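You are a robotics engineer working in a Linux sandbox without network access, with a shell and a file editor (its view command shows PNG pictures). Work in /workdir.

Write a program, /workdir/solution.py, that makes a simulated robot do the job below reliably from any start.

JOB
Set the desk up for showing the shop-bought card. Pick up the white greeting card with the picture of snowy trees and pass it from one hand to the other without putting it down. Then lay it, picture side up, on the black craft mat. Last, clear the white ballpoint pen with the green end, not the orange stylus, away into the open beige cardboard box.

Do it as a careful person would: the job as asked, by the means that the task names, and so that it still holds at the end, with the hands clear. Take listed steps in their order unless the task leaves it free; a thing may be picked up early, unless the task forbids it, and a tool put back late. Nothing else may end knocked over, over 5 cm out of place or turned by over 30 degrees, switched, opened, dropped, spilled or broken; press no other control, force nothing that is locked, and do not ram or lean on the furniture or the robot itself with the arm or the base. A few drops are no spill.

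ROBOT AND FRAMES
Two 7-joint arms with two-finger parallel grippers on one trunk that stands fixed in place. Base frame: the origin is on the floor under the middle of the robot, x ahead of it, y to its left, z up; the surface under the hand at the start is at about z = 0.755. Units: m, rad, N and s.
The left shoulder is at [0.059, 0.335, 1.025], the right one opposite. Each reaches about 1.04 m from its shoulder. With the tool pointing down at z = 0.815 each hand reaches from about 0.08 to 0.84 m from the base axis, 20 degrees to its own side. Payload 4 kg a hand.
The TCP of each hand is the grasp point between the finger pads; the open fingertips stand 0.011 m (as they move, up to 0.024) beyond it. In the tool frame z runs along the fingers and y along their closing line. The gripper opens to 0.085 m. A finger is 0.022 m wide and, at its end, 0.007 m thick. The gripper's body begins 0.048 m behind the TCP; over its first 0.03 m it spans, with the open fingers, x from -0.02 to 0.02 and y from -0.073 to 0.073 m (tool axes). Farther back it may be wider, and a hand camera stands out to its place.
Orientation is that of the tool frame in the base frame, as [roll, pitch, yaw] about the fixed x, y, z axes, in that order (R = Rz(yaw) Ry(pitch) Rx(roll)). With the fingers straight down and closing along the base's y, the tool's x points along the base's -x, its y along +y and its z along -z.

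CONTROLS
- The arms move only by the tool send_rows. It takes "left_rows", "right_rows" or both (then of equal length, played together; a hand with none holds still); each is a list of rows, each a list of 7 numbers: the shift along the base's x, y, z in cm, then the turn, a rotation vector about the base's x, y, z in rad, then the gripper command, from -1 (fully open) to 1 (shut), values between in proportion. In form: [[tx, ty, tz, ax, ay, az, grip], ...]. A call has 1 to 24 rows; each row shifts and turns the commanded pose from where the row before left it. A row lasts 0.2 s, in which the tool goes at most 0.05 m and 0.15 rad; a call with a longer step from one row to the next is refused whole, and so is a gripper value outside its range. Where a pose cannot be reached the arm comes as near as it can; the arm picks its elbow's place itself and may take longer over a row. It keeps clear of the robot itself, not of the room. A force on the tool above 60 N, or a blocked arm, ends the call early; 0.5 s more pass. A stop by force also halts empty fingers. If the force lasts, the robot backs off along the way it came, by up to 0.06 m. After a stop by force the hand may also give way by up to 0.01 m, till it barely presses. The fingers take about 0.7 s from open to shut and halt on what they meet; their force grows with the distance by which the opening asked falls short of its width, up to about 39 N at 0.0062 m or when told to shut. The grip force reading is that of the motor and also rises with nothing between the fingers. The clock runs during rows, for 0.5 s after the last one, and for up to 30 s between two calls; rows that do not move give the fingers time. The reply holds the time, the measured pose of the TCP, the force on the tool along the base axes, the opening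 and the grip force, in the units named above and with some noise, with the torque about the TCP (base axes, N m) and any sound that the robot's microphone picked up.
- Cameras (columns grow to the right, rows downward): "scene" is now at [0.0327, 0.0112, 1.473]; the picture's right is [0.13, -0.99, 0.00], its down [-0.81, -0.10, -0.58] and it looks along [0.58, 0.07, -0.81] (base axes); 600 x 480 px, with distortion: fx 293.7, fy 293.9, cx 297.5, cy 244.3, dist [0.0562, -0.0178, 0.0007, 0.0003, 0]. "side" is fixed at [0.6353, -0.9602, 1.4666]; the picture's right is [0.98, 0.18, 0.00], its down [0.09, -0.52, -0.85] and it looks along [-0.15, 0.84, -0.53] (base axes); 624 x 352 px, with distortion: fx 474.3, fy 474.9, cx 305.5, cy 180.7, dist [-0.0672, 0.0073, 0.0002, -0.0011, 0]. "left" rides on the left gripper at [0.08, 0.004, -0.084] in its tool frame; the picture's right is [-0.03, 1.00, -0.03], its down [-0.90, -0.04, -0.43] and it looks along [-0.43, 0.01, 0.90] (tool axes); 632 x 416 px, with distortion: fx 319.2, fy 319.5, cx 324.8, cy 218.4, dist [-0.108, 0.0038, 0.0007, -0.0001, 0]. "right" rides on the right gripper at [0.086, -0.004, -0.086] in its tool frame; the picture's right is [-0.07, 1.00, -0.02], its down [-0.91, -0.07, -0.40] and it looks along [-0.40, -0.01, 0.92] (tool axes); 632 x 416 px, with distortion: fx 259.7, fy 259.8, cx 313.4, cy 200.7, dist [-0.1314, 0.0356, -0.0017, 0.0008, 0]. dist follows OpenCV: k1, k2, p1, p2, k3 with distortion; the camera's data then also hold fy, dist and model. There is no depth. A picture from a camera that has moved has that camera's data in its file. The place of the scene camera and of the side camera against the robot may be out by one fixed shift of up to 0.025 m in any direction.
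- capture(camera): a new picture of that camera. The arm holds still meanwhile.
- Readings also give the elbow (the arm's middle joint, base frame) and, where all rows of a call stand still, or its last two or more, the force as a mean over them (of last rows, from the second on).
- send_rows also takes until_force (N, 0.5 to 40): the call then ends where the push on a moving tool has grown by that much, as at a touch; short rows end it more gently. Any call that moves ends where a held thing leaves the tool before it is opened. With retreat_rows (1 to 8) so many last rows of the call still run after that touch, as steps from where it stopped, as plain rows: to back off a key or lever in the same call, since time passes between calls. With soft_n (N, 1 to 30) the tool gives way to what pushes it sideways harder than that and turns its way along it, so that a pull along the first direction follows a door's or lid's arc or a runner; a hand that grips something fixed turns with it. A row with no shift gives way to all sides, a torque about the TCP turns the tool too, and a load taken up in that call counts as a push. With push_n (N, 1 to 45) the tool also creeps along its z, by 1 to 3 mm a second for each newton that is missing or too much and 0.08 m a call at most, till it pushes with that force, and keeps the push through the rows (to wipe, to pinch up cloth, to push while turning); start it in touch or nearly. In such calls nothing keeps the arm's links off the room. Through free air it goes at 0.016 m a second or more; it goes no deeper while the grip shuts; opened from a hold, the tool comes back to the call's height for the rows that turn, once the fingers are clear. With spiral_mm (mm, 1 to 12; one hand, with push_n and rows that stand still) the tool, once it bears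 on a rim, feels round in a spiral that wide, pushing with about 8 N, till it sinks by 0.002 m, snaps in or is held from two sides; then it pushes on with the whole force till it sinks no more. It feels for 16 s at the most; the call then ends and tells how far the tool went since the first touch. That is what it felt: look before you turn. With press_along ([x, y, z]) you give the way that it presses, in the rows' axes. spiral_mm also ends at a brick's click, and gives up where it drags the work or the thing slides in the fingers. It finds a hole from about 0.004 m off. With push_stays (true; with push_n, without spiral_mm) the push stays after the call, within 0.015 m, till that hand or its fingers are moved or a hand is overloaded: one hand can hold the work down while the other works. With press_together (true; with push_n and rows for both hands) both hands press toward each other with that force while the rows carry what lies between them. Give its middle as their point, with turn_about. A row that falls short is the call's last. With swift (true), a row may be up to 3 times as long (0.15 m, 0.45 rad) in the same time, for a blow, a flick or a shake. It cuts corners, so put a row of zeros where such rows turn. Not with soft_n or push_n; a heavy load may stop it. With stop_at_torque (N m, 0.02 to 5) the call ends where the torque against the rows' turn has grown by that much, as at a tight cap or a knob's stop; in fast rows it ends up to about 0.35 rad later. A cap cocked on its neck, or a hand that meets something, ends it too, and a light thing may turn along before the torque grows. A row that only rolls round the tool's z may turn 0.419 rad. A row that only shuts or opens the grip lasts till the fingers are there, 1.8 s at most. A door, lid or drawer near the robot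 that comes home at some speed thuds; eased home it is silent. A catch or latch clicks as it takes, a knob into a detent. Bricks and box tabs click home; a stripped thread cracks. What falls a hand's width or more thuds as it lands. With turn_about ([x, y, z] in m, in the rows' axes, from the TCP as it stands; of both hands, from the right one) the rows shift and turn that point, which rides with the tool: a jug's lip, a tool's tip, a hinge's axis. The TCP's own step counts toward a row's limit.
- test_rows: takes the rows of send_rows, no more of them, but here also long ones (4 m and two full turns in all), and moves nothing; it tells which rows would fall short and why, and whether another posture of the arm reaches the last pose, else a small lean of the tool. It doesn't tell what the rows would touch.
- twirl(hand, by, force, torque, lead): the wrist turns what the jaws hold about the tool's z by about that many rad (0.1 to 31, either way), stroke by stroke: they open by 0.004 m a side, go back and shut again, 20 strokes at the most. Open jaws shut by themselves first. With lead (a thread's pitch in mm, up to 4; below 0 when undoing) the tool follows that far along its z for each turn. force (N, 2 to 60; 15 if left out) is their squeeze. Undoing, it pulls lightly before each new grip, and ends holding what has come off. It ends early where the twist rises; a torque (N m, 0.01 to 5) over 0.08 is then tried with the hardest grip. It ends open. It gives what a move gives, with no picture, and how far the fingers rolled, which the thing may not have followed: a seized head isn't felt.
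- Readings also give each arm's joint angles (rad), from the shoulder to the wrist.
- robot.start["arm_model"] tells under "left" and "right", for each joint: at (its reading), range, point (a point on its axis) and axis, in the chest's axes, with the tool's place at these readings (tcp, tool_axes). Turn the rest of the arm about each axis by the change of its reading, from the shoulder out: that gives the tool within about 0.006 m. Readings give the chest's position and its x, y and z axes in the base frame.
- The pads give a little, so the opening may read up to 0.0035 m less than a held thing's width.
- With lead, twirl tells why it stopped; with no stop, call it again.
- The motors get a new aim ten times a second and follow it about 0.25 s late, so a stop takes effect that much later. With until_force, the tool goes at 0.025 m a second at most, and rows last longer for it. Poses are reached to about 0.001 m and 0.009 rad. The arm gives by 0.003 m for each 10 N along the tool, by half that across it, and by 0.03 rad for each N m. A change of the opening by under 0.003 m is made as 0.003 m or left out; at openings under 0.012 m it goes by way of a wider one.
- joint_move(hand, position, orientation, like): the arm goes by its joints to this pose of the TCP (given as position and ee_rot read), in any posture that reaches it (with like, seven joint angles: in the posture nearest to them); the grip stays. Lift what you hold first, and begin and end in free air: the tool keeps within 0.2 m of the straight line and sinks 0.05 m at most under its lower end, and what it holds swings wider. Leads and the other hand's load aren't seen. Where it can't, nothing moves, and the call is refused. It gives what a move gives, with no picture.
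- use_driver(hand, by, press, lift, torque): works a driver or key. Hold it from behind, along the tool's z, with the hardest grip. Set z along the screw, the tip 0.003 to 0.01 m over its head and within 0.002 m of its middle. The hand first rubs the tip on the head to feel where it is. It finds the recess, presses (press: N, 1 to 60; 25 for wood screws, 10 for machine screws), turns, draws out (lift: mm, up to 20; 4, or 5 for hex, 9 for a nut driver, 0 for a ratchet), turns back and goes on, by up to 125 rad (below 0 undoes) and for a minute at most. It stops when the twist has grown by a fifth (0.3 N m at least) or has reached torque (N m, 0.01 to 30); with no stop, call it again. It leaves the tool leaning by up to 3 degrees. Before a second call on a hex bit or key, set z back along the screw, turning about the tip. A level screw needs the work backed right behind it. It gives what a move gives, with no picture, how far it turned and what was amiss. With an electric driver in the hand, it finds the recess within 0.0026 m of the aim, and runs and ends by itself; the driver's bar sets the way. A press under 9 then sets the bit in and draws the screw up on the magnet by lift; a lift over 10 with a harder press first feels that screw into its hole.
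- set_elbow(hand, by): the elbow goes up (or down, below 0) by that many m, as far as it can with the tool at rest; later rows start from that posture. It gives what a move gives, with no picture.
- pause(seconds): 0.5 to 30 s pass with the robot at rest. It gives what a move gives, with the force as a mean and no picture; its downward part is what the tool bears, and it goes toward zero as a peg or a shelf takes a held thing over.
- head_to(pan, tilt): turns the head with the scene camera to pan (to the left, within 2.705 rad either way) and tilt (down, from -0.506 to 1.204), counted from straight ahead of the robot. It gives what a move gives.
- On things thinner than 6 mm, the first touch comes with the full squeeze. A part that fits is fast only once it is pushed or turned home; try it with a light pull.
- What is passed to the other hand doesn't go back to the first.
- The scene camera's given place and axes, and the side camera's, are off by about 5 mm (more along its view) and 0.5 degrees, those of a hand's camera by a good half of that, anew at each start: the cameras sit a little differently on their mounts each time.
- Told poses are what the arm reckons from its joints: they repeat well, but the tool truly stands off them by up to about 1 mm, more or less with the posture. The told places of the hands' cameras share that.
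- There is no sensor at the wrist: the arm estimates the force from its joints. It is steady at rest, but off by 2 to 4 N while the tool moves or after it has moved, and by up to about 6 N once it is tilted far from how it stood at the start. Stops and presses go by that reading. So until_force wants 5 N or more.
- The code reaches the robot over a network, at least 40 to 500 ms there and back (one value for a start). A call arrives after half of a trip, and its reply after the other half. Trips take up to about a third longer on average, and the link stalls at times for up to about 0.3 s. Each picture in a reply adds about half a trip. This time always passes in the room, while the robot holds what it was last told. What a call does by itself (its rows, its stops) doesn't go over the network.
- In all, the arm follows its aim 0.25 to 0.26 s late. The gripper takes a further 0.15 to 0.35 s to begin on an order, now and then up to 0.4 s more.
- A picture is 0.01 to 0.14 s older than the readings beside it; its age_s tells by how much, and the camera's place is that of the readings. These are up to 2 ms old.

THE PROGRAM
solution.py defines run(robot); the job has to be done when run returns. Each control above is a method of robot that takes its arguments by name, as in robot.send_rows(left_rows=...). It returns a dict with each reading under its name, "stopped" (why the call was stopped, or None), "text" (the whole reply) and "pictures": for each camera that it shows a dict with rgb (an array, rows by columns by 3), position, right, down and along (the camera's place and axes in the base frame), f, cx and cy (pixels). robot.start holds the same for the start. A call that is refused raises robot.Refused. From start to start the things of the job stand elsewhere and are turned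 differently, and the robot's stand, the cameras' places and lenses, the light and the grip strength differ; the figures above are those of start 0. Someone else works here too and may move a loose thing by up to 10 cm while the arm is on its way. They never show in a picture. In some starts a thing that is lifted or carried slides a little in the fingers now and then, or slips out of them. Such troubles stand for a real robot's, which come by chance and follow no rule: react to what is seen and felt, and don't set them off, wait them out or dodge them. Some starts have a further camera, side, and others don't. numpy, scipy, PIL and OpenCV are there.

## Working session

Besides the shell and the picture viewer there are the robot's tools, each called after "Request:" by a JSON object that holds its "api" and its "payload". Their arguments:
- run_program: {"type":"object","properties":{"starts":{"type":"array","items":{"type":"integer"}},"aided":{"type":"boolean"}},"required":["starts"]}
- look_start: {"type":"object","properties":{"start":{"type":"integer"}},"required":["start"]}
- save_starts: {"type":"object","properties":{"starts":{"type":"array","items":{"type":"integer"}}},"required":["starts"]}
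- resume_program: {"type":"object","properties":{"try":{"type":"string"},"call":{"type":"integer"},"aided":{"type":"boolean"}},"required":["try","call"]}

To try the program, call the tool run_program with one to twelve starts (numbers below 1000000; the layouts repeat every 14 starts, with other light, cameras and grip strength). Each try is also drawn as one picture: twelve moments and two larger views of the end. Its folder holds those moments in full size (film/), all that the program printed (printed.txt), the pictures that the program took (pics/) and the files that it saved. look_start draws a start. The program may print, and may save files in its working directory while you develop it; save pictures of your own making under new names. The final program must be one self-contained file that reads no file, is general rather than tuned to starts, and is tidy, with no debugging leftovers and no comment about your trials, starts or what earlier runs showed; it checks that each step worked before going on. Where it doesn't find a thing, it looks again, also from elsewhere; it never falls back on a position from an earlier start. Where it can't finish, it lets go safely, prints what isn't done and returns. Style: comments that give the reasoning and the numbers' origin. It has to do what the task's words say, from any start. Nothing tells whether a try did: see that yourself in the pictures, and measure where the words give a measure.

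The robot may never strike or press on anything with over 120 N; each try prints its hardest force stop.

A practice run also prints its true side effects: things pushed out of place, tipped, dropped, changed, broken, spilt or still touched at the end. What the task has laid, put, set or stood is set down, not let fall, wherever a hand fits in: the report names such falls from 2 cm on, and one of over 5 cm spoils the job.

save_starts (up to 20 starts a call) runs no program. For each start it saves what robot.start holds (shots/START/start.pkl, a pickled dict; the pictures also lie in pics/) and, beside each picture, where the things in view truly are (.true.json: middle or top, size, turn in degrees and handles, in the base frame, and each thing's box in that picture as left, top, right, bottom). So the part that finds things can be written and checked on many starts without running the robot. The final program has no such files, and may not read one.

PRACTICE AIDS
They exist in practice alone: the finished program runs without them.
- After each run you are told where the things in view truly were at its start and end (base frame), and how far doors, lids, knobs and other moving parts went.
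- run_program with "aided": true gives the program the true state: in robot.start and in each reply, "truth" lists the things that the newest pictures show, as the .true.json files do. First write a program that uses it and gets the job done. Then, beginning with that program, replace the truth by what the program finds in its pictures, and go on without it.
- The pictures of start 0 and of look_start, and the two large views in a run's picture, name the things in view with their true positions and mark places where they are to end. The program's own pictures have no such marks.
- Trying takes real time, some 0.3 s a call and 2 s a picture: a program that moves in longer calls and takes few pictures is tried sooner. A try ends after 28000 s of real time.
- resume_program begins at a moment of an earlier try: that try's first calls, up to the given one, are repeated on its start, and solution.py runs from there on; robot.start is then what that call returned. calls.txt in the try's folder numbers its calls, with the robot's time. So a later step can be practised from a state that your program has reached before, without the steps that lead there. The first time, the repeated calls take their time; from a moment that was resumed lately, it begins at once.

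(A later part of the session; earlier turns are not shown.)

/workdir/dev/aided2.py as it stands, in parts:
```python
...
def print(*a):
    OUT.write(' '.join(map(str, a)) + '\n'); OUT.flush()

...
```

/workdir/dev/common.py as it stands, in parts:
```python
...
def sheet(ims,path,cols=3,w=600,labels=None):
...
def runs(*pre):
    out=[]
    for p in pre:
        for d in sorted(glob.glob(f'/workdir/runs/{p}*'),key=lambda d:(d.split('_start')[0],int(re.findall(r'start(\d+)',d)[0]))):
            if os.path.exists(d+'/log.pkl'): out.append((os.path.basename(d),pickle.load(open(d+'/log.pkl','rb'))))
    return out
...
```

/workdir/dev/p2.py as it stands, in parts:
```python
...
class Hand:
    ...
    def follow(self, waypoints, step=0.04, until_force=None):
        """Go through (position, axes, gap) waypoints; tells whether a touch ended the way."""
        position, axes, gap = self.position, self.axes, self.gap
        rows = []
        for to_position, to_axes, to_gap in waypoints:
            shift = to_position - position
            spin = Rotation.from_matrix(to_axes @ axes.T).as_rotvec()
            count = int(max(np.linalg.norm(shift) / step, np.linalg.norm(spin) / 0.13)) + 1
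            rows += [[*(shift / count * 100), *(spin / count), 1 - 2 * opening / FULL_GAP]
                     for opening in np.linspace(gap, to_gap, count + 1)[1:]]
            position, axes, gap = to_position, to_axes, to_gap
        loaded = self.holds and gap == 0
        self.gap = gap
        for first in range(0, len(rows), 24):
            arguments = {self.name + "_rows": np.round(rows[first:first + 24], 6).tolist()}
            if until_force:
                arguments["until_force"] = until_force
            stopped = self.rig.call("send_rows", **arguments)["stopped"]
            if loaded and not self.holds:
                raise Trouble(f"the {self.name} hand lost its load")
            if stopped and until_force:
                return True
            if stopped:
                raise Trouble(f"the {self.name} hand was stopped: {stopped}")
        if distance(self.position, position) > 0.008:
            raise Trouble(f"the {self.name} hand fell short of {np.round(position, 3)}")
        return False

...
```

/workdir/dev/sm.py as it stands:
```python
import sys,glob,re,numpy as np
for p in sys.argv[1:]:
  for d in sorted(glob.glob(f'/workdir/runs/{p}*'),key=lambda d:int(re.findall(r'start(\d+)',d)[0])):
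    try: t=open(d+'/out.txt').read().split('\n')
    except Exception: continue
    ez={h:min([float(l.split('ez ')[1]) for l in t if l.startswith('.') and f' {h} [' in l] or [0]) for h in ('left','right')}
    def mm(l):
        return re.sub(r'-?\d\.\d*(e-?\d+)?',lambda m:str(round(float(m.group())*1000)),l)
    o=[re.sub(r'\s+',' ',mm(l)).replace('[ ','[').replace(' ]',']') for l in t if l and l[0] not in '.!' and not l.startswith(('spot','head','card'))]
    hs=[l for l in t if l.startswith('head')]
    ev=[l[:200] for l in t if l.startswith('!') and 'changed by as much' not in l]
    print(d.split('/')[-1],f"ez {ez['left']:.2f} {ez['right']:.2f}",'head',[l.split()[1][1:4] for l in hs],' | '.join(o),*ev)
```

Request:
{"api": "run_program", "payload": {"starts": [140,141,142,143,144,145,147,148,149,150,151,152]}}

```text
start 140: the program ran to its end; ended at 165 s after 71 calls; force stops 0; side effects: none; picture: runs/006_start140/film.png
truly, at the start (base frame, m): craft mat middle [0.826, 0.03, 0.756], turned -94.0 degrees; ballpoint pen middle [0.602, -0.053, 0.759], turned -4.0 degrees; card box middle [0.444, 0.139, 0.783], turned 38.0 degrees; cover of the winter card middle [0.701, -0.258, 0.852], turned to -0.0 degrees (shut 0.0, open 170.0); pen pot middle [0.701, -0.262, 0.803], turned -82.0 degrees
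truly, at the end (base frame, m): craft mat middle [0.826, 0.03, 0.756], turned -94.0 degrees; ballpoint pen middle [0.444, 0.145, 0.763], turned -143.0 degrees; card box middle [0.444, 0.139, 0.783], turned 38.0 degrees; press cover plate middle [0.786, -0.657, 0.797], turned to 0.0 degrees (shut 0.0, open 108.0); press bed middle [0.788, -0.657, 0.789], slid to 0.0 (shut 0.0, open 0.25); pen pot middle [0.701, -0.262, 0.803], turned -82.0 degrees
truly, parts that move: cover of the winter card turns from 0 (shut) to 170 (open) degrees: -0 at the start, -0 to -0 on the way, -0 at the end; press cover plate turns from 0 (shut) to 108 (open) degrees: 0 at the start, 0 to 0 on the way, 0 at the end; press bed slides from 0 (shut) to 250 (open) mm: 0 at the start, 0 to 0 on the way, 0 at the end; press crank turns from 0 (shut) to 1800 (open) degrees: 0 at the start, 0 to 0 on the way, 0 at the end; roller bearings slides from 0 (shut) to 3 (open) mm: -0 at the start, -0 to -0 on the way, -0 at the end; press roller turns from 0 (shut) to 360 (open) degrees: -0 at the start, -0 to -0 on the way, -0 at the end; pen button slides from 0 (shut) to 4 (open) mm: -0 at the start, -0 to -0 on the way, -0 at the end
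The job is done.

start 141: the program ran to its end; ended at 158 s after 71 calls; force stops 0; side effects: none; picture: runs/006_start141/film.png
truly, at the start (base frame, m): winter card middle [0.66, -0.168, 0.849], turned -76.0 degrees; craft mat middle [0.753, 0.152, 0.751], turned -89.0 degrees; ballpoint pen middle [0.536, 0.052, 0.754], turned 1.0 degrees; card box middle [0.34, 0.109, 0.78], turned 91.0 degrees; cover of the winter card middle [0.66, -0.168, 0.849], turned to -0.0 degrees (shut 0.0, open 170.0); paper sheet middle [0.63, 0.406, 0.751], its own corners [[0.608, 0.533, 0.75], [0.506, 0.438, 0.75], [0.653, 0.28, 0.753], [0.755, 0.375, 0.753]], 100% lying open; paper sheet middle [0.633, 0.411, 0.752], its own corners [[0.608, 0.537, 0.75], [0.508, 0.439, 0.75], [0.658, 0.285, 0.753], [0.758, 0.382, 0.753]], 100% lying open; pen pot middle [0.658, -0.163, 0.799], turned -72.0 degrees; gift tag middle [0.747, 0.288, 0.758], turned -75.0 degrees; gift tag middle [0.823, 0.219, 0.758], turned -69.0 degrees
truly, at the end (base frame, m): craft mat middle [0.753, 0.152, 0.751], turned -89.0 degrees; ballpoint pen middle [0.348, 0.109, 0.758], turned -89.0 degrees; card box middle [0.34, 0.109, 0.78], turned 91.0 degrees; paper sheet middle [0.633, 0.411, 0.752], its own corners [[0.608, 0.537, 0.75], [0.508, 0.439, 0.75], [0.658, 0.285, 0.753], [0.758, 0.382, 0.753]], 100% lying open; paper sheet middle [0.63, 0.406, 0.751], its own corners [[0.608, 0.533, 0.75], [0.506, 0.438, 0.75], [0.653, 0.28, 0.753], [0.755, 0.375, 0.753]], 100% lying open; press cover plate middle [0.764, -0.536, 0.792], turned to 0.0 degrees (shut 0.0, open 108.0); press bed middle [0.767, -0.535, 0.784], slid to 0.0 (shut 0.0, open 0.25); floating hinge of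 the press cover middle [0.767, -0.601, 0.792], slid to -0.0003 (shut 0.0, open 0.001)
truly, parts that move: cover of the winter card turns from 0 (shut) to 170 (open) degrees: -0 at the start, -0 to -0 on the way, -0 at the end; press cover plate turns from 0 (shut) to 108 (open) degrees: 0 at the start, 0 to 0 on the way, 0 at the end; press bed slides from 0 (shut) to 250 (open) mm: 0 at the start, 0 to 0 on the way, 0 at the end; press crank turns from 0 (shut) to 1800 (open) degrees: 0 at the start, 0 to 0 on the way, 0 at the end; press roller turns from 0 (shut) to 360 (open) degrees: -0 at the start, -0 to -0 on the way, -0 at the end; pen button slides from 0 (shut) to 4 (open) mm: -0 at the start, -0 to -0 on the way, -0 at the end; floating hinge of the press cover slides from 0 (shut) to 1 (open) mm: -0.3 at the start, -0.3 to -0.3 on the way, -0.3 at the end
The job is done.

start 142: the program ran to its end; ended at 172 s after 71 calls; force stops 0; side effects: none; picture: runs/006_start142/film.png
truly, at the start (base frame, m): craft mat middle [0.806, 0.09, 0.759], turned -93.0 degrees; ballpoint pen middle [0.583, 0.005, 0.762], turned -3.0 degrees; card box middle [0.44, 0.26, 0.786], turned 86.0 degrees
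truly, at the end (base frame, m): craft mat middle [0.806, 0.09, 0.759], turned -93.0 degrees; ballpoint pen middle [0.41, 0.261, 0.766], turned -94.0 degrees; card box middle [0.44, 0.26, 0.786], turned 86.0 degrees; press cover plate middle [0.771, -0.598, 0.8], turned to 0.0 degrees (shut 0.0, open 108.0); press bed middle [0.773, -0.597, 0.792], slid to 0.0 (shut 0.0, open 0.25); paper sheet middle [0.704, 0.356, 0.76], its own corners [[0.688, 0.484, 0.758], [0.581, 0.393, 0.758], [0.721, 0.229, 0.761], [0.827, 0.319, 0.761]], 100% lying open; paper sheet middle [0.701, 0.352, 0.759], its own corners [[0.687, 0.48, 0.758], [0.579, 0.392, 0.758], [0.715, 0.224, 0.761], [0.823, 0.312, 0.761]], 100% lying open
truly, parts that move: press cover plate turns from 0 (shut) to 108 (open) degrees: 0 at the start, 0 to 0 on the way, 0 at the end; press bed slides from 0 (shut) to 250 (open) mm: 0 at the start, 0 to 0 on the way, 0 at the end; cover of the winter card turns from 0 (shut) to 170 (open) degrees: -0 at the start, -0 to -0 on the way, -0 at the end; press crank turns from 0 (shut) to 1800 (open) degrees: 0 at the start, 0 to 0 on the way, 0 at the end; roller bearings slides from 0 (shut) to 3 (open) mm: -0 at the start, -0 to -0 on the way, -0 at the end; press roller turns from 0 (shut) to 360 (open) degrees: -0 at the start, -0 to -0 on the way, -0 at the end; pen button slides from 0 (shut) to 4 (open) mm: -0 at the start, -0 to -0 on the way, -0 at the end
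The job is done.

start 143: the program ran to its end; ended at 173 s after 78 calls; force stops 0; side effects: none; picture: runs/006_start143/film.png
truly, at the start (base frame, m): winter card middle [0.658, -0.266, 0.849], turned -87.0 degrees; craft mat middle [0.765, 0.036, 0.753], turned -92.0 degrees; ballpoint pen middle [0.543, -0.052, 0.756], turned -2.0 degrees; card box middle [0.383, 0.373, 0.781], turned -68.0 degrees; cover of the winter card middle [0.658, -0.266, 0.849], turned to -0.0 degrees (shut 0.0, open 170.0); pen pot middle [0.661, -0.271, 0.8], turned -83.0 degrees; gift tag middle [0.734, -0.139, 0.761], turned -126.0 degrees; paper sheet middle [0.657, 0.296, 0.753], its own corners [[0.641, 0.423, 0.752], [0.534, 0.334, 0.752], [0.672, 0.168, 0.755], [0.779, 0.258, 0.755]], 100% lying open; paper sheet middle [0.66, 0.3, 0.754], its own corners [[0.641, 0.428, 0.752], [0.536, 0.336, 0.752], [0.678, 0.173, 0.755], [0.783, 0.265, 0.755]], 100% lying open; gift tag middle [0.816, -0.115, 0.759], turned -133.0 degrees
truly, at the end (base frame, m): winter card middle [0.695, 0.016, 0.755], turned -92.0 degrees; craft mat middle [0.765, 0.036, 0.753], turned -92.0 degrees; ballpoint pen middle [0.391, 0.373, 0.76], turned -68.0 degrees; card box middle [0.383, 0.373, 0.781], turned -68.0 degrees; press cover plate middle [0.739, -0.653, 0.794], turned to 0.0 degrees (shut 0.0, open 108.0); press bed middle [0.741, -0.652, 0.786], slid to 0.0 (shut 0.0, open 0.25); pen pot middle [0.661, -0.271, 0.8], turned -83.0 degrees; paper sheet middle [0.66, 0.3, 0.754], its own corners [[0.641, 0.428, 0.752], [0.536, 0.336, 0.752], [0.678, 0.173, 0.755], [0.783, 0.265, 0.755]], 100% lying open; paper sheet middle [0.657, 0.296, 0.753], its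 own corners [[0.641, 0.423, 0.752], [0.534, 0.334, 0.752], [0.672, 0.168, 0.755], [0.779, 0.258, 0.755]], 100% lying open
truly, parts that move: cover of the winter card turns from 0 (shut) to 170 (open) degrees: -0 at the start, -0 to -0 on the way, -0 at the end; press cover plate turns from 0 (shut) to 108 (open) degrees: 0 at the start, 0 to 0 on the way, 0 at the end; press bed slides from 0 (shut) to 250 (open) mm: 0 at the start, 0 to 0 on the way, 0 at the end; floating hinge of the press cover slides from 0 (shut) to 1 (open) mm: -0.3 at the start, -0.3 to -0.3 on the way, -0.3 at the end; press crank turns from 0 (shut) to 1800 (open) degrees: 0 at the start, 0 to 0 on the way, 0 at the end; roller bearings slides from 0 (shut) to 3 (open) mm: -0 at the start, -0 to -0 on the way, -0 at the end; press roller turns from 0 (shut) to 360 (open) degrees: -0 at the start, -0 to -0 on the way, -0 at the end; pen button slides from 0 (shut) to 4 (open) mm: -0 at the start, -0 to -0 on the way, -0 at the end
The job is done.

start 144: the program ran to its end; ended at 178 s after 71 calls; force stops 0; side effects: none; picture: runs/006_start144/film.png
truly, at the start (base frame, m): winter card middle [0.758, -0.113, 0.868], turned 61.0 degrees; craft mat middle [0.811, 0.201, 0.769], turned -83.0 degrees; ballpoint pen middle [0.606, 0.078, 0.773], turned 7.0 degrees; card box middle [0.415, 0.248, 0.796], turned -172.0 degrees; cover of the winter card middle [0.758, -0.113, 0.868], turned to -0.0 degrees (shut 0.0, open 170.0); pen pot middle [0.76, -0.118, 0.818], turned -89.0 degrees; paper sheet middle [0.663, 0.44, 0.77], its own corners [[0.627, 0.563, 0.768], [0.536, 0.458, 0.768], [0.699, 0.316, 0.771], [0.79, 0.422, 0.771]], 100% lying open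; paper sheet middle [0.665, 0.445, 0.77], its own corners [[0.627, 0.568, 0.768], [0.538, 0.46, 0.768], [0.703, 0.322, 0.771], [0.793, 0.429, 0.771]], 100% lying open
truly, at the end (base frame, m): winter card middle [0.745, 0.17, 0.771], turned 97.0 degrees; craft mat middle [0.811, 0.201, 0.769], turned -83.0 degrees; ballpoint pen middle [0.419, 0.249, 0.776], turned 7.0 degrees; card box middle [0.415, 0.248, 0.796], turned -172.0 degrees; paper sheet middle [0.665, 0.445, 0.77], its own corners [[0.627, 0.568, 0.768], [0.538, 0.46, 0.768], [0.703, 0.322, 0.771], [0.793, 0.429, 0.771]], 100% lying open; paper sheet middle [0.663, 0.44, 0.77], its own corners [[0.627, 0.563, 0.768], [0.536, 0.458, 0.768], [0.699, 0.316, 0.771], [0.79, 0.422, 0.771]], 100% lying open
truly, parts that move: cover of the winter card turns from 0 (shut) to 170 (open) degrees: -0 at the start, -0 to -0 on the way, -0 at the end; press crank turns from 0 (shut) to 1800 (open) degrees: 0 at the start, 0 to 0 on the way, 0 at the end; press cover plate turns from 0 (shut) to 108 (open) degrees: 0 at the start, 0 to 0 on the way, 0 at the end; press bed slides from 0 (shut) to 250 (open) mm: 0 at the start, 0 to 0 on the way, 0 at the end; pen button slides from 0 (shut) to 4 (open) mm: -0 at the start, -0 to -0 on the way, -0 at the end
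The job is done.

start 145: the program ran to its end; ended at 161 s after 71 calls; force stops 0; side effects: none; picture: runs/006_start145/film.png
truly, at the start (base frame, m): winter card middle [0.664, -0.265, 0.846], turned -99.0 degrees; craft mat middle [0.769, 0.026, 0.756], turned -93.0 degrees; ballpoint pen middle [0.546, -0.058, 0.759], turned -3.0 degrees; card box middle [0.378, 0.153, 0.786], turned 53.0 degrees; cover of the winter card middle [0.664, -0.265, 0.846], turned to -0.0 degrees (shut 0.0, open 170.0); pen pot middle [0.664, -0.265, 0.8], turned -99.0 degrees; paper sheet middle [0.665, 0.288, 0.756], its own corners [[0.652, 0.416, 0.754], [0.543, 0.328, 0.754], [0.678, 0.16, 0.757], [0.787, 0.248, 0.757]], 100% lying open; paper sheet middle [0.668, 0.292, 0.756], its own corners [[0.652, 0.42, 0.755], [0.545, 0.33, 0.755], [0.684, 0.165, 0.758], [0.791, 0.255, 0.758]], 100% lying open
truly, at the end (base frame, m): craft mat middle [0.769, 0.026, 0.756], turned -93.0 degrees; ballpoint pen middle [0.379, 0.152, 0.763], turned -127.0 degrees; card box middle [0.378, 0.153, 0.786], turned 53.0 degrees; press cover plate middle [0.731, -0.662, 0.797], turned to 0.0 degrees (shut 0.0, open 108.0); press bed middle [0.733, -0.661, 0.789], slid to 0.0 (shut 0.0, open 0.25); pen pot middle [0.664, -0.265, 0.8], turned -99.0 degrees; paper sheet middle [0.668, 0.292, 0.756], its own corners [[0.652, 0.42, 0.755], [0.545, 0.33, 0.755], [0.684, 0.165, 0.758], [0.791, 0.255, 0.758]], 100% lying open; paper sheet middle [0.665, 0.288, 0.756], its own corners [[0.652, 0.416, 0.754], [0.543, 0.328, 0.754], [0.678, 0.16, 0.757], [0.787, 0.248, 0.757]], 100% lying open
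truly, parts that move: cover of the winter card turns from 0 (shut) to 170 (open) degrees: -0 at the start, -0 to -0 on the way, -0 at the end; press cover plate turns from 0 (shut) to 108 (open) degrees: 0 at the start, 0 to 0 on the way, 0 at the end; press bed slides from 0 (shut) to 250 (open) mm: 0 at the start, 0 to 0 on the way, 0 at the end; press crank turns from 0 (shut) to 1800 (open) degrees: 0 at the start, 0 to 0 on the way, 0 at the end; press roller turns from 0 (shut) to 360 (open) degrees: -0 at the start, -0 to -0 on the way, -0 at the end; pen button slides from 0 (shut) to 4 (open) mm: -0 at the start, -0 to -0 on the way, -0 at the end
The job is done.

start 147: the program ran to its end; ended at 161 s after 75 calls; force stops 0; side effects: none; picture: runs/006_start147/film.png
truly, at the start (base frame, m): winter card middle [0.676, -0.275, 0.865], turned 51.0 degrees; craft mat middle [0.8, 0.027, 0.762], turned -94.0 degrees; ballpoint pen middle [0.576, -0.056, 0.765], turned -4.0 degrees; card box middle [0.447, 0.134, 0.792], turned -168.0 degrees; paper sheet middle [0.698, 0.289, 0.762], its own corners [[0.685, 0.417, 0.761], [0.576, 0.331, 0.761], [0.71, 0.161, 0.764], [0.82, 0.248, 0.764]], 100% lying open; paper sheet middle [0.701, 0.294, 0.763], its own corners [[0.686, 0.421, 0.761], [0.578, 0.332, 0.761], [0.716, 0.166, 0.764], [0.824, 0.255, 0.764]], 100% lying open
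truly, at the end (base frame, m): craft mat middle [0.8, 0.027, 0.762], turned -94.0 degrees; ballpoint pen middle [0.453, 0.132, 0.769], turned -168.0 degrees; card box middle [0.447, 0.134, 0.792], turned -168.0 degrees; press cover plate middle [0.757, -0.661, 0.803], turned to 0.0 degrees (shut 0.0, open 108.0); press bed middle [0.759, -0.66, 0.795], slid to 0.0 (shut 0.0, open 0.25); pen pot middle [0.678, -0.27, 0.813], turned -95.0 degrees; paper sheet middle [0.701, 0.294, 0.763], its own corners [[0.686, 0.421, 0.761], [0.578, 0.332, 0.761], [0.716, 0.166, 0.764], [0.824, 0.255, 0.764]], 100% lying open; paper sheet middle [0.698, 0.289, 0.762], its own corners [[0.685, 0.417, 0.761], [0.576, 0.331, 0.761], [0.71, 0.161, 0.764], [0.82, 0.248, 0.764]], 100% lying open
truly, parts that move: cover of the winter card turns from 0 (shut) to 170 (open) degrees: -0 at the start, -0 to -0 on the way, -0 at the end; press cover plate turns from 0 (shut) to 108 (open) degrees: 0 at the start, 0 to 0 on the way, 0 at the end; press bed slides from 0 (shut) to 250 (open) mm: 0 at the start, 0 to 0 on the way, 0 at the end; press crank turns from 0 (shut) to 1800 (open) degrees: 0 at the start, 0 to 0 on the way, 0 at the end; press roller turns from 0 (shut) to 360 (open) degrees: -0 at the start, -0 to -0 on the way, -0 at the end; pen button slides from 0 (shut) to 4 (open) mm: -0 at the start, -0 to -0 on the way, -0 at the end
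The job is done.

start 148: the program ran to its end; ended at 156 s after 71 calls; force stops 0; side effects: none; picture: runs/006_start148/film.png
truly, at the start (base frame, m): winter card middle [0.744, -0.19, 0.869], turned -84.0 degrees; craft mat middle [0.84, 0.105, 0.769], turned -91.0 degrees; ballpoint pen middle [0.621, 0.01, 0.772], turned -1.0 degrees; card box middle [0.475, 0.352, 0.797], turned -148.0 degrees; paper sheet middle [0.724, 0.361, 0.769], its own corners [[0.705, 0.488, 0.767], [0.6, 0.395, 0.767], [0.743, 0.234, 0.77], [0.848, 0.327, 0.77]], 100% lying open; paper sheet middle [0.727, 0.366, 0.769], its own corners [[0.705, 0.492, 0.768], [0.602, 0.397, 0.768], [0.749, 0.239, 0.771], [0.852, 0.334, 0.771]], 100% lying open
truly, at the end (base frame, m): craft mat middle [0.841, 0.104, 0.769], turned -91.0 degrees; ballpoint pen middle [0.474, 0.351, 0.776], turned -149.0 degrees; card box middle [0.475, 0.352, 0.797], turned -148.0 degrees; paper sheet middle [0.727, 0.366, 0.769], its own corners [[0.705, 0.492, 0.768], [0.602, 0.397, 0.768], [0.749, 0.239, 0.771], [0.852, 0.334, 0.771]], 100% lying open; paper sheet middle [0.724, 0.361, 0.769], its own corners [[0.705, 0.488, 0.767], [0.6, 0.395, 0.767], [0.743, 0.234, 0.77], [0.848, 0.327, 0.77]], 100% lying open
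truly, parts that move: cover of the winter card turns from 0 (shut) to 170 (open) degrees: -0 at the start, -0 to -0 on the way, -0 at the end; press crank turns from 0 (shut) to 1800 (open) degrees: 0 at the start, 0 to 0 on the way, 0 at the end; press cover plate turns from 0 (shut) to 108 (open) degrees: 0 at the start, 0 to 0 on the way, 0 at the end; press bed slides from 0 (shut) to 250 (open) mm: 0 at the start, 0 to 0 on the way, 0 at the end; press roller turns from 0 (shut) to 360 (open) degrees: -0 at the start, -0 to -0 on the way, -0 at the end; pen button slides from 0 (shut) to 4 (open) mm: -0 at the start, -0 to -0 on the way, -0 at the end
The job is done.

start 149: the program ran to its end; ended at 159 s after 75 calls; force stops 0; side effects: none; picture: runs/006_start149/film.png
truly, at the start (base frame, m): winter card middle [0.766, -0.074, 0.847], turned -73.0 degrees; craft mat middle [0.823, 0.237, 0.757], turned -83.0 degrees; ballpoint pen middle [0.618, 0.114, 0.76], turned 7.0 degrees; card box middle [0.422, 0.178, 0.786], turned -7.0 degrees; paper sheet middle [0.674, 0.476, 0.757], its own corners [[0.638, 0.599, 0.756], [0.547, 0.493, 0.756], [0.71, 0.352, 0.759], [0.802, 0.458, 0.759]], 100% lying open; paper sheet middle [0.677, 0.48, 0.758], its own corners [[0.638, 0.603, 0.756], [0.549, 0.495, 0.756], [0.715, 0.358, 0.759], [0.804, 0.465, 0.759]], 100% lying open; gift tag middle [0.803, 0.371, 0.764], turned -69.0 degrees
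truly, at the end (base frame, m): winter card middle [0.759, 0.207, 0.759], turned -84.0 degrees; craft mat middle [0.824, 0.237, 0.757], turned -83.0 degrees; ballpoint pen middle [0.425, 0.176, 0.764], turned -8.0 degrees; card box middle [0.422, 0.178, 0.786], turned -7.0 degrees; paper sheet middle [0.674, 0.476, 0.757], its own corners [[0.638, 0.599, 0.756], [0.547, 0.493, 0.756], [0.71, 0.352, 0.759], [0.802, 0.458, 0.759]], 100% lying open; paper sheet middle [0.677, 0.48, 0.758], its own corners [[0.638, 0.603, 0.756], [0.549, 0.495, 0.756], [0.715, 0.358, 0.759], [0.804, 0.465, 0.759]], 100% lying open
truly, parts that move: cover of the winter card turns from 0 (shut) to 170 (open) degrees: -0 at the start, -0 to -0 on the way, -0 at the end; press crank turns from 0 (shut) to 1800 (open) degrees: 0 at the start, 0 to 0 on the way, 0 at the end; press cover plate turns from 0 (shut) to 108 (open) degrees: 0 at the start, 0 to 0 on the way, 0 at the end; press bed slides from 0 (shut) to 250 (open) mm: 0 at the start, 0 to 0 on the way, 0 at the end; press roller turns from 0 (shut) to 360 (open) degrees: -0 at the start, -0 to -0 on the way, -0 at the end; pen button slides from 0 (shut) to 4 (open) mm: -0 at the start, -0 to -0 on the way, -0 at the end
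The job is done.

start 150: the program ran to its end; ended at 156 s after 71 calls; force stops 0; side effects: none; picture: runs/006_start150/film.png
truly, at the start (base frame, m): winter card middle [0.668, -0.218, 0.846], turned -109.0 degrees; craft mat middle [0.761, 0.091, 0.753], turned -90.0 degrees; ballpoint pen middle [0.542, -0.005, 0.756], turned 0.0 degrees; card box middle [0.361, -0.006, 0.784], turned -94.0 degrees; cover of the winter card middle [0.668, -0.218, 0.847], turned to -0.0 degrees (shut 0.0, open 170.0); pen pot middle [0.668, -0.218, 0.799], turned -109.0 degrees; paper sheet middle [0.643, 0.347, 0.754], its own corners [[0.622, 0.474, 0.752], [0.519, 0.38, 0.752], [0.663, 0.22, 0.755], [0.767, 0.313, 0.755]], 100% lying open; paper sheet middle [0.645, 0.351, 0.754], its own corners [[0.622, 0.478, 0.752], [0.521, 0.382, 0.752], [0.668, 0.225, 0.755], [0.77, 0.321, 0.755]], 100% lying open
truly, at the end (base frame, m): craft mat middle [0.761, 0.091, 0.753], turned -90.0 degrees; ballpoint pen middle [0.37, -0.007, 0.761], turned -93.0 degrees; card box middle [0.361, -0.006, 0.784], turned -94.0 degrees; paper sheet middle [0.645, 0.351, 0.754], its own corners [[0.622, 0.478, 0.752], [0.521, 0.382, 0.752], [0.668, 0.225, 0.755], [0.77, 0.321, 0.755]], 100% lying open; paper sheet middle [0.643, 0.347, 0.754], its own corners [[0.622, 0.474, 0.752], [0.519, 0.38, 0.752], [0.663, 0.22, 0.755], [0.767, 0.313, 0.755]], 100% lying open; press cover plate middle [0.761, -0.598, 0.794], turned to 0.0 degrees (shut 0.0, open 108.0); press bed middle [0.763, -0.597, 0.786], slid to 0.0 (shut 0.0, open 0.25); floating hinge of the press cover middle [0.763, -0.663, 0.794], slid to -0.0003 (shut 0.0, open 0.001)
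truly, parts that move: cover of the winter card turns from 0 (shut) to 170 (open) degrees: -0 at the start, -0 to -0 on the way, -0 at the end; press cover plate turns from 0 (shut) to 108 (open) degrees: 0 at the start, 0 to 0 on the way, 0 at the end; press bed slides from 0 (shut) to 250 (open) mm: 0 at the start, 0 to 0 on the way, 0 at the end; press crank turns from 0 (shut) to 1800 (open) degrees: 0 at the start, 0 to 0 on the way, 0 at the end; press roller turns from 0 (shut) to 360 (open) degrees: -0 at the start, -0 to -0 on the way, -0 at the end; pen button slides from 0 (shut) to 4 (open) mm: -0 at the start, -0 to -0 on the way, -0 at the end; floating hinge of the press cover slides from 0 (shut) to 1 (open) mm: -0.3 at the start, -0.3 to -0.3 on the way, -0.3 at the end
The job is done.

start 151: the program ran to its end; ended at 199 s after 89 calls; force stops 0; side effects: none; picture: runs/006_start151/film.png
truly, at the start (base frame, m): winter card middle [0.721, -0.216, 0.855], turned -92.0 degrees; craft mat middle [0.825, 0.08, 0.764], turned -88.0 degrees; ballpoint pen middle [0.61, -0.023, 0.767], turned 2.0 degrees; card box middle [0.452, 0.357, 0.793], turned -30.0 degrees; paper sheet middle [0.699, 0.332, 0.765], its own corners [[0.675, 0.458, 0.763], [0.574, 0.362, 0.763], [0.723, 0.206, 0.766], [0.824, 0.303, 0.766]], 100% lying open; paper sheet middle [0.702, 0.337, 0.765], its own corners [[0.675, 0.463, 0.763], [0.576, 0.364, 0.763], [0.729, 0.211, 0.766], [0.827, 0.31, 0.766]], 100% lying open; gift tag middle [0.818, 0.216, 0.773], turned -75.0 degrees
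truly, at the end (base frame, m): winter card middle [0.758, 0.053, 0.766], turned -89.0 degrees; craft mat middle [0.825, 0.08, 0.764], turned -88.0 degrees; ballpoint pen middle [0.453, 0.355, 0.771], turned -30.0 degrees; card box middle [0.452, 0.357, 0.793], turned -30.0 degrees; paper sheet middle [0.702, 0.337, 0.765], its own corners [[0.675, 0.463, 0.763], [0.576, 0.364, 0.763], [0.729, 0.211, 0.766], [0.827, 0.31, 0.766]], 100% lying open; paper sheet middle [0.699, 0.332, 0.765], its own corners [[0.675, 0.458, 0.763], [0.574, 0.362, 0.763], [0.723, 0.206, 0.766], [0.824, 0.303, 0.766]], 100% lying open
truly, parts that move: cover of the winter card turns from 0 (shut) to 170 (open) degrees: -0 at the start, -0 to -0 on the way, -0 at the end; press crank turns from 0 (shut) to 1800 (open) degrees: 0 at the start, 0 to 0 on the way, 0 at the end; press cover plate turns from 0 (shut) to 108 (open) degrees: 0 at the start, 0 to 0 on the way, 0 at the end; press bed slides from 0 (shut) to 250 (open) mm: 0 at the start, 0 to 0 on the way, 0 at the end; press roller turns from 0 (shut) to 360 (open) degrees: -0 at the start, -0 to -0 on the way, -0 at the end; pen button slides from 0 (shut) to 4 (open) mm: -0 at the start, -0 to -0 on the way, -0 at the end
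Setback: the left hand fell short of [1.178 0.222 0.908].
Setback: the left hand fell short of [1.175 0.22  0.908].
The job is done.

start 152: the program ran to its end; ended at 177 s after 71 calls; force stops 0; side effects: none; picture: runs/006_start152/film.png
truly, at the start (base frame, m): winter card middle [0.702, -0.197, 0.852], turned -69.0 degrees; craft mat middle [0.803, 0.1, 0.755], turned -89.0 degrees; ballpoint pen middle [0.587, -0.003, 0.758], turned 1.0 degrees; card box middle [0.434, 0.066, 0.784], turned 152.0 degrees; cover of the winter card middle [0.702, -0.197, 0.852], turned to -0.0 degrees (shut 0.0, open 170.0); pen pot middle [0.699, -0.194, 0.802], turned -70.0 degrees; paper sheet middle [0.677, 0.352, 0.755], its own corners [[0.653, 0.478, 0.753], [0.552, 0.382, 0.753], [0.701, 0.226, 0.756], [0.802, 0.322, 0.756]], 100% lying open; paper sheet middle [0.68, 0.357, 0.755], its own corners [[0.653, 0.482, 0.754], [0.554, 0.384, 0.754], [0.706, 0.231, 0.757], [0.805, 0.329, 0.757]], 100% lying open
truly, at the end (base frame, m): winter card middle [0.735, 0.078, 0.756], turned -90.0 degrees; craft mat middle [0.803, 0.1, 0.755], turned -89.0 degrees; ballpoint pen middle [0.408, 0.006, 0.762], turned -29.0 degrees; card box middle [0.404, 0.009, 0.784], turned 151.0 degrees; paper sheet middle [0.68, 0.357, 0.755], its own corners [[0.653, 0.482, 0.754], [0.554, 0.384, 0.754], [0.706, 0.231, 0.757], [0.805, 0.329, 0.757]], 100% lying open; paper sheet middle [0.677, 0.352, 0.755], its own corners [[0.653, 0.478, 0.753], [0.552, 0.382, 0.753], [0.701, 0.226, 0.756], [0.802, 0.322, 0.756]], 100% lying open
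truly, parts that move: cover of the winter card turns from 0 (shut) to 170 (open) degrees: -0 at the start, -0 to -0 on the way, -0 at the end; press crank turns from 0 (shut) to 1800 (open) degrees: 0 at the start, 0 to 0 on the way, 0 at the end; press cover plate turns from 0 (shut) to 108 (open) degrees: 0 at the start, 0 to 0 on the way, 0 at the end; press bed slides from 0 (shut) to 250 (open) mm: 0 at the start, 0 to 0 on the way, 0 at the end; press roller turns from 0 (shut) to 360 (open) degrees: -0 at the start, -0 to -0 on the way, -0 at the end; pen button slides from 0 (shut) to 4 (open) mm: -0 at the start, -0 to -0 on the way, -0 at the end
The job is done.
```

```bash
cd /workdir/dev; python3 sm.py 006
```

```text
006_start140 ez 1.15 0.87 head ['.88', '.88', '.76'] top 757 0 | held shift [-5 0 0] 98 880 | held shift [6 -1 0] -469 889 | laid [0 -3 2] | pen [602 -60 758] [880, 880] | pen [603 -61 758] [470, 730] | box [444 147 814] 537 | slid 6 | box [444 147 814] 588 | pen in [439 151 762] [160, 910]
006_start141 ez 1.18 0.85 head ['.91', '.91', '.83'] top 753 0 | held shift [2 4 0] 69 837 | held shift [-3 -4 -2] 54 937 | laid [0 -2 0] | pen [534 51 754] [0, 890] | pen [534 51 754] [0, 750] | box [344 112 810] 581 | slid -3 | box [330 112 810] 723 | pen in [346 113 758] [0, 920]
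006_start142 ez 1.16 0.85 head ['.92', '.92', '.84'] top 761 0 | held shift [-1 0 0] -291 866 | held shift [2 0 0] 239 878 | laid [-1 -6 1] | pen [583 0 762] [0, 880] | pen [583 1 762] [260, 760] | box [404 262 818] 527 | slid -3 | box [380 262 818] 460 | pen in [405 262 766] [140, 790]
006_start143 ez 1.18 0.88 head ['.89', '.89', '.78'] top 756 0 | held shift [-7 2 0] 720 864 | held shift [7 -3 -1] -408 921 | laid [-1 -5 -1] | pen [542 -59 757] [0, 880] | pen [543 -58 757] [770, 780] | box [382 373 813] 597 | slid -4 | box [384 374 813] 660 | pen in [385 372 761] [710, 900]
006_start144 ez 1.18 0.79 head ['.91', '.91', '.79'] top 771 0 | held shift [-3 1 0] -158 922 | held shift [2 -4 -2] 295 921 | laid [0 -5 0] | pen [606 78 773] [310, 920] | pen [606 78 773] [350, 800] | box [416 253 828] 601 | slid 6 | box [414 253 828] 692 | pen in [418 248 777] [0, 910]
006_start145 ez 1.18 1.00 head ['.89', '.89', '.78'] top 758 0 | held shift [-3 2 0] -82 828 | held shift [2 -2 -1] 325 918 | laid [0 -4 1] | pen [545 -62 759] [0, 880] | pen [546 -63 759] [0, 750] | box [381 153 815] 602 | slid 6 | box [381 153 815] 557 | pen in [377 156 763] [0, 890]
006_start147 ez 1.17 0.81 head ['.91', '.91', '.81'] top 764 0 | held shift [-2 3 0] 257 931 | held shift [0 -5 -2] -289 943 | laid [-1 -5 0] | pen [574 -57 765] [250, 920] | pen [574 -56 765] [760, 760] | box [453 136 821] 550 | slid -4 | box [454 132 821] 630 | pen in [455 134 769] [320, 880]
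006_start148 ez 1.15 0.88 head ['.88', '.89', '.78'] top 772 0 | held shift [1 -7 0] -45 863 | held shift [2 7 3] 445 904 | laid [0 -2 0] | pen [620 4 774] [0, 900] | pen [621 5 774] [0, 750] | box [478 349 829] 701 | slid 6 | box [485 353 829] 684 | pen in [475 353 778] [0, 880]
006_start149 ez 1.17 0.85 head ['.84', '.84', '.64'] top 759 0 | held shift [-3 8 0] 87 860 | held shift [3 -7 -3] -470 946 | laid [0 -5 1] | pen [616 111 760] [0, 900] | pen [615 110 760] [0, 760] | box [422 182 816] 703 | slid 8 | box [422 180 816] 708 | pen in [421 174 764] [0, 910]
006_start150 ez 1.17 0.78 head ['.88', '.89', '.77'] top 755 0 | held shift [5 4 0] -244 916 | held shift [-4 -7 -3] 920 901 | laid [-1 -7 3] | pen [541 -4 756] [0, 900] | pen [542 -4 756] [0, 780] | box [366 -4 812] 714 | slid -4 | box [348 -3 812] 681 | pen in [370 -4 760] [0, 870]
006_start151 ez 1.17 0.88 head ['.89', '.89', '.79'] top 767 0 | held shift [-4 0 0] 48 831 | held shift [4 -1 0] 412 900 | laid [1 -8 1] | SETBACK the left hand fell short of [1178 222 908] | SETBACK the left hand fell short of [1175 220 908] | pen [610 -29 768] [0, 860] | pen [610 -30 768] [290, 710] | box [448 348 824] 715 | slid -2 | box [452 354 824] 790 | pen in [451 352 772] [0, 890]
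006_start152 ez 1.18 0.82 head ['.89', '.90', '.79'] top 756 0 | held shift [1 5 0] -344 754 | held shift [-1 -3 -1] 204 940 | laid [0 -4 1] | pen [588 -3 758] [440, 870] | pen [588 -4 758] [750, 750] | box [410 12 813] 358 | slid 6 | box [408 10 813] 588 | pen in [408 6 762] [0, 920] ! 24 pass_card/do the right upper arm leant on something, up to 20 N ! 25 look_at/pass_card the right upper arm leant on something, up to 22 N ! 27 pass_card/do the right upper arm leant on something, up to 24 N ! 28 pass_card/do the right upper arm leant on something, up to 19 N ! 29 grip/pass_card the right upper arm leant on something, up to 19 N ! 30 grip/pass_card the right upper arm leant on something, up to 19 N ! 31 back_off/pass_card the right upper arm leant on something, up to 11 N
```

```bash
cd /workdir/dev; cat kin.py; grep -h ' right \[' ../runs/006_start152/out.txt | cut -c1-200 | sed 's/, /,/g; s/send_rows//; s/ w .* q / q /' | sed -n 3,14p; cat > t1.py <<'E'
from common import *
A=[];lab=[]
R=dict(runs('006'))
for l in R['006_start152']:
    if l['cam']=='scene': A.append(l['pic']['rgb']);lab.append(f"152 {l['n']} {l['tag']}"); print(l['n'],l['state']['right_elbow'])
for f in sorted(glob.glob('../runs/006_start152/film/*'))[5:8]: A.append(cv2.imread(f)[...,::-1]); lab.append(f[-12:])
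sheet(A,'../pics/v.png',3,500,lab)
E
python3 t1.py
```

```text
import numpy as np, pickle
from scipy.spatial.transform import Rotation as R
from scipy.optimize import least_squares
st=pickle.load(open('/workdir/shots/0/start.pkl','rb'))
M=st['arm_model']; C=np.array(st['chest position'])
def fk(h,q):
    m=M[h]; Rm=np.eye(3); t=np.zeros(3); pts=[]
    for i in range(7):
        p=np.array(m['point'][i]); a=np.array(m['axis'][i])
        pts.append(Rm@p+t+C)
        r=R.from_rotvec(a/np.linalg.norm(a)*(q[i]-m['at'][i])).as_matrix()
        t=Rm@(p-r@p)+t; Rm=Rm@r
    return Rm@np.array(m['tcp'])+t+C, Rm@np.array(m['tool_axes']).T, np.array(pts)
def ik(h,p,Rm,q0,w=0.01):
    lo,hi=np.array(M[h]['range']).T
    def f(q):
        a,b,pts=fk(h,q)
        return np.r_[a-p,0.3*R.from_matrix(b@Rm.T).as_rotvec(),w*(q-q0)*0.1]
    r=least_squares(f,np.clip(q0,lo+1e-3,hi-1e-3),bounds=(lo,hi))
    return r.x,np.linalg.norm(r.fun[:6])
def level(az,up,pitch=0):
    z=np.array([np.cos(az)*np.cos(pitch),np.sin(az)*np.cos(pitch),-np.sin(pitch)])
    x=up*np.array([-np.sin(az),np.cos(az),0])
    return np.c_[x,np.cross(z,x),z]
def path(h,q,p1,R1,n=15):
    p0,R0,_=fk(h,q); rv=R.from_matrix(R1@R0.T).as_rotvec(); worst=0
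    for t in np.linspace(0,1,n+1)[1:]:
        q,e=ik(h,p0+(p1-p0)*t,R.from_rotvec(rv*t).as_matrix()@R0,q); worst=max(worst,e)
    return q,worst
if __name__=='__main__':
    np.set_printoptions(precision=2,suppress=True)
    for h,p,azs in [('right',[0.63,-0.33,0.85],(0,30,45,60)),('right',[0.6,0.05,0.95],(30,45,70)),('left',[0.65,0.15,0.95],(-90,-60))]:
        for az in azs:
            for up in (1,-1):
                q,e=path(h,np.array(M[h]['at']),np.array(p),level(np.radians(az),up))
                print(h,p,az,up,q,round(e,4),fk(h,q)[2][3])
. 11 39.7 search/pick_card head_to right [0.4497,-0.5296,1.0498] q [-0.681,0.206,0.178,1.752,-0.604,1.155,0.052] ez 1.4359
. 13 46.2 look_at/measure_card  right [0.6399,-0.2538,1.0501] q [-0.012,0.473,0.002,1.295,-0.302,1.122,-0.674] ez 1.3988
. 15 50.4 look_at/measure_card  right [0.5859,-0.3331,0.9476] q [-1.208,0.929,-1.056,2.035,-1.042,0.311,0.731] ez 1.2809
. 18 55.6 pick_card/do  right [0.6545,-0.3546,0.8543] q [-1.058,1.538,-0.897,1.426,-0.735,0.946,0.846] ez 1.0439
. 20 59.3 pick_card/do  right [0.694,-0.2873,0.8543] q [-0.932,1.58,-0.963,1.421,-0.801,0.815,0.897] ez 1.0258
. 22 62.9 grip/pick_card  right [0.6936,-0.2875,0.8542] q [-0.934,1.58,-0.962,1.422,-0.801,0.815,0.897] ez 1.0258
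. 23 64.7 rise_to/pass_card  right [0.6934,-0.2875,0.9434] q [-0.96,1.41,-1.019,1.508,-0.857,0.782,0.803] ez 1.0973
. 24 67.4 pass_card/do  right [0.6519,-0.039,0.9451] q [-0.614,2.094,-1.822,1.932,-0.597,-0.442,1.084] ez 0.8202
. 30 79.9 grip/pass_card  right [0.6502,-0.0377,0.945] q [-0.613,2.094,-1.824,1.936,-0.597,-0.449,1.079] ez 0.82
. 31 82.2 back_off/pass_card  right [0.5974,-0.1088,0.9434] q [-0.88,2.047,-1.674,2.105,-0.632,-0.363,1.035] ez 0.837
. 33 87.7 look_at/lay_card  right [0.5942,-0.0677,1.0165] q [-0.44,1.145,-1.819,1.712,-1.66,-1.187,0.953] ez 1.2041
. 42 107.4 look_at/check_card  right [0.6027,-0.0722,1.0156] q [-0.45,1.159,-1.819,1.696,-1.662,-1.176,0.981] ez 1.1991
4 [0.1239, -0.3887, 1.4359]
12 [0.1239, -0.3887, 1.4359]
17 [0.171, -0.6451, 1.2809]
19 [0.2599, -0.7, 1.0439]
21 [0.3041, -0.6731, 1.0258]
48 [0.1239, -0.3881, 1.4371]
50 [0.1239, -0.3881, 1.4371]
```

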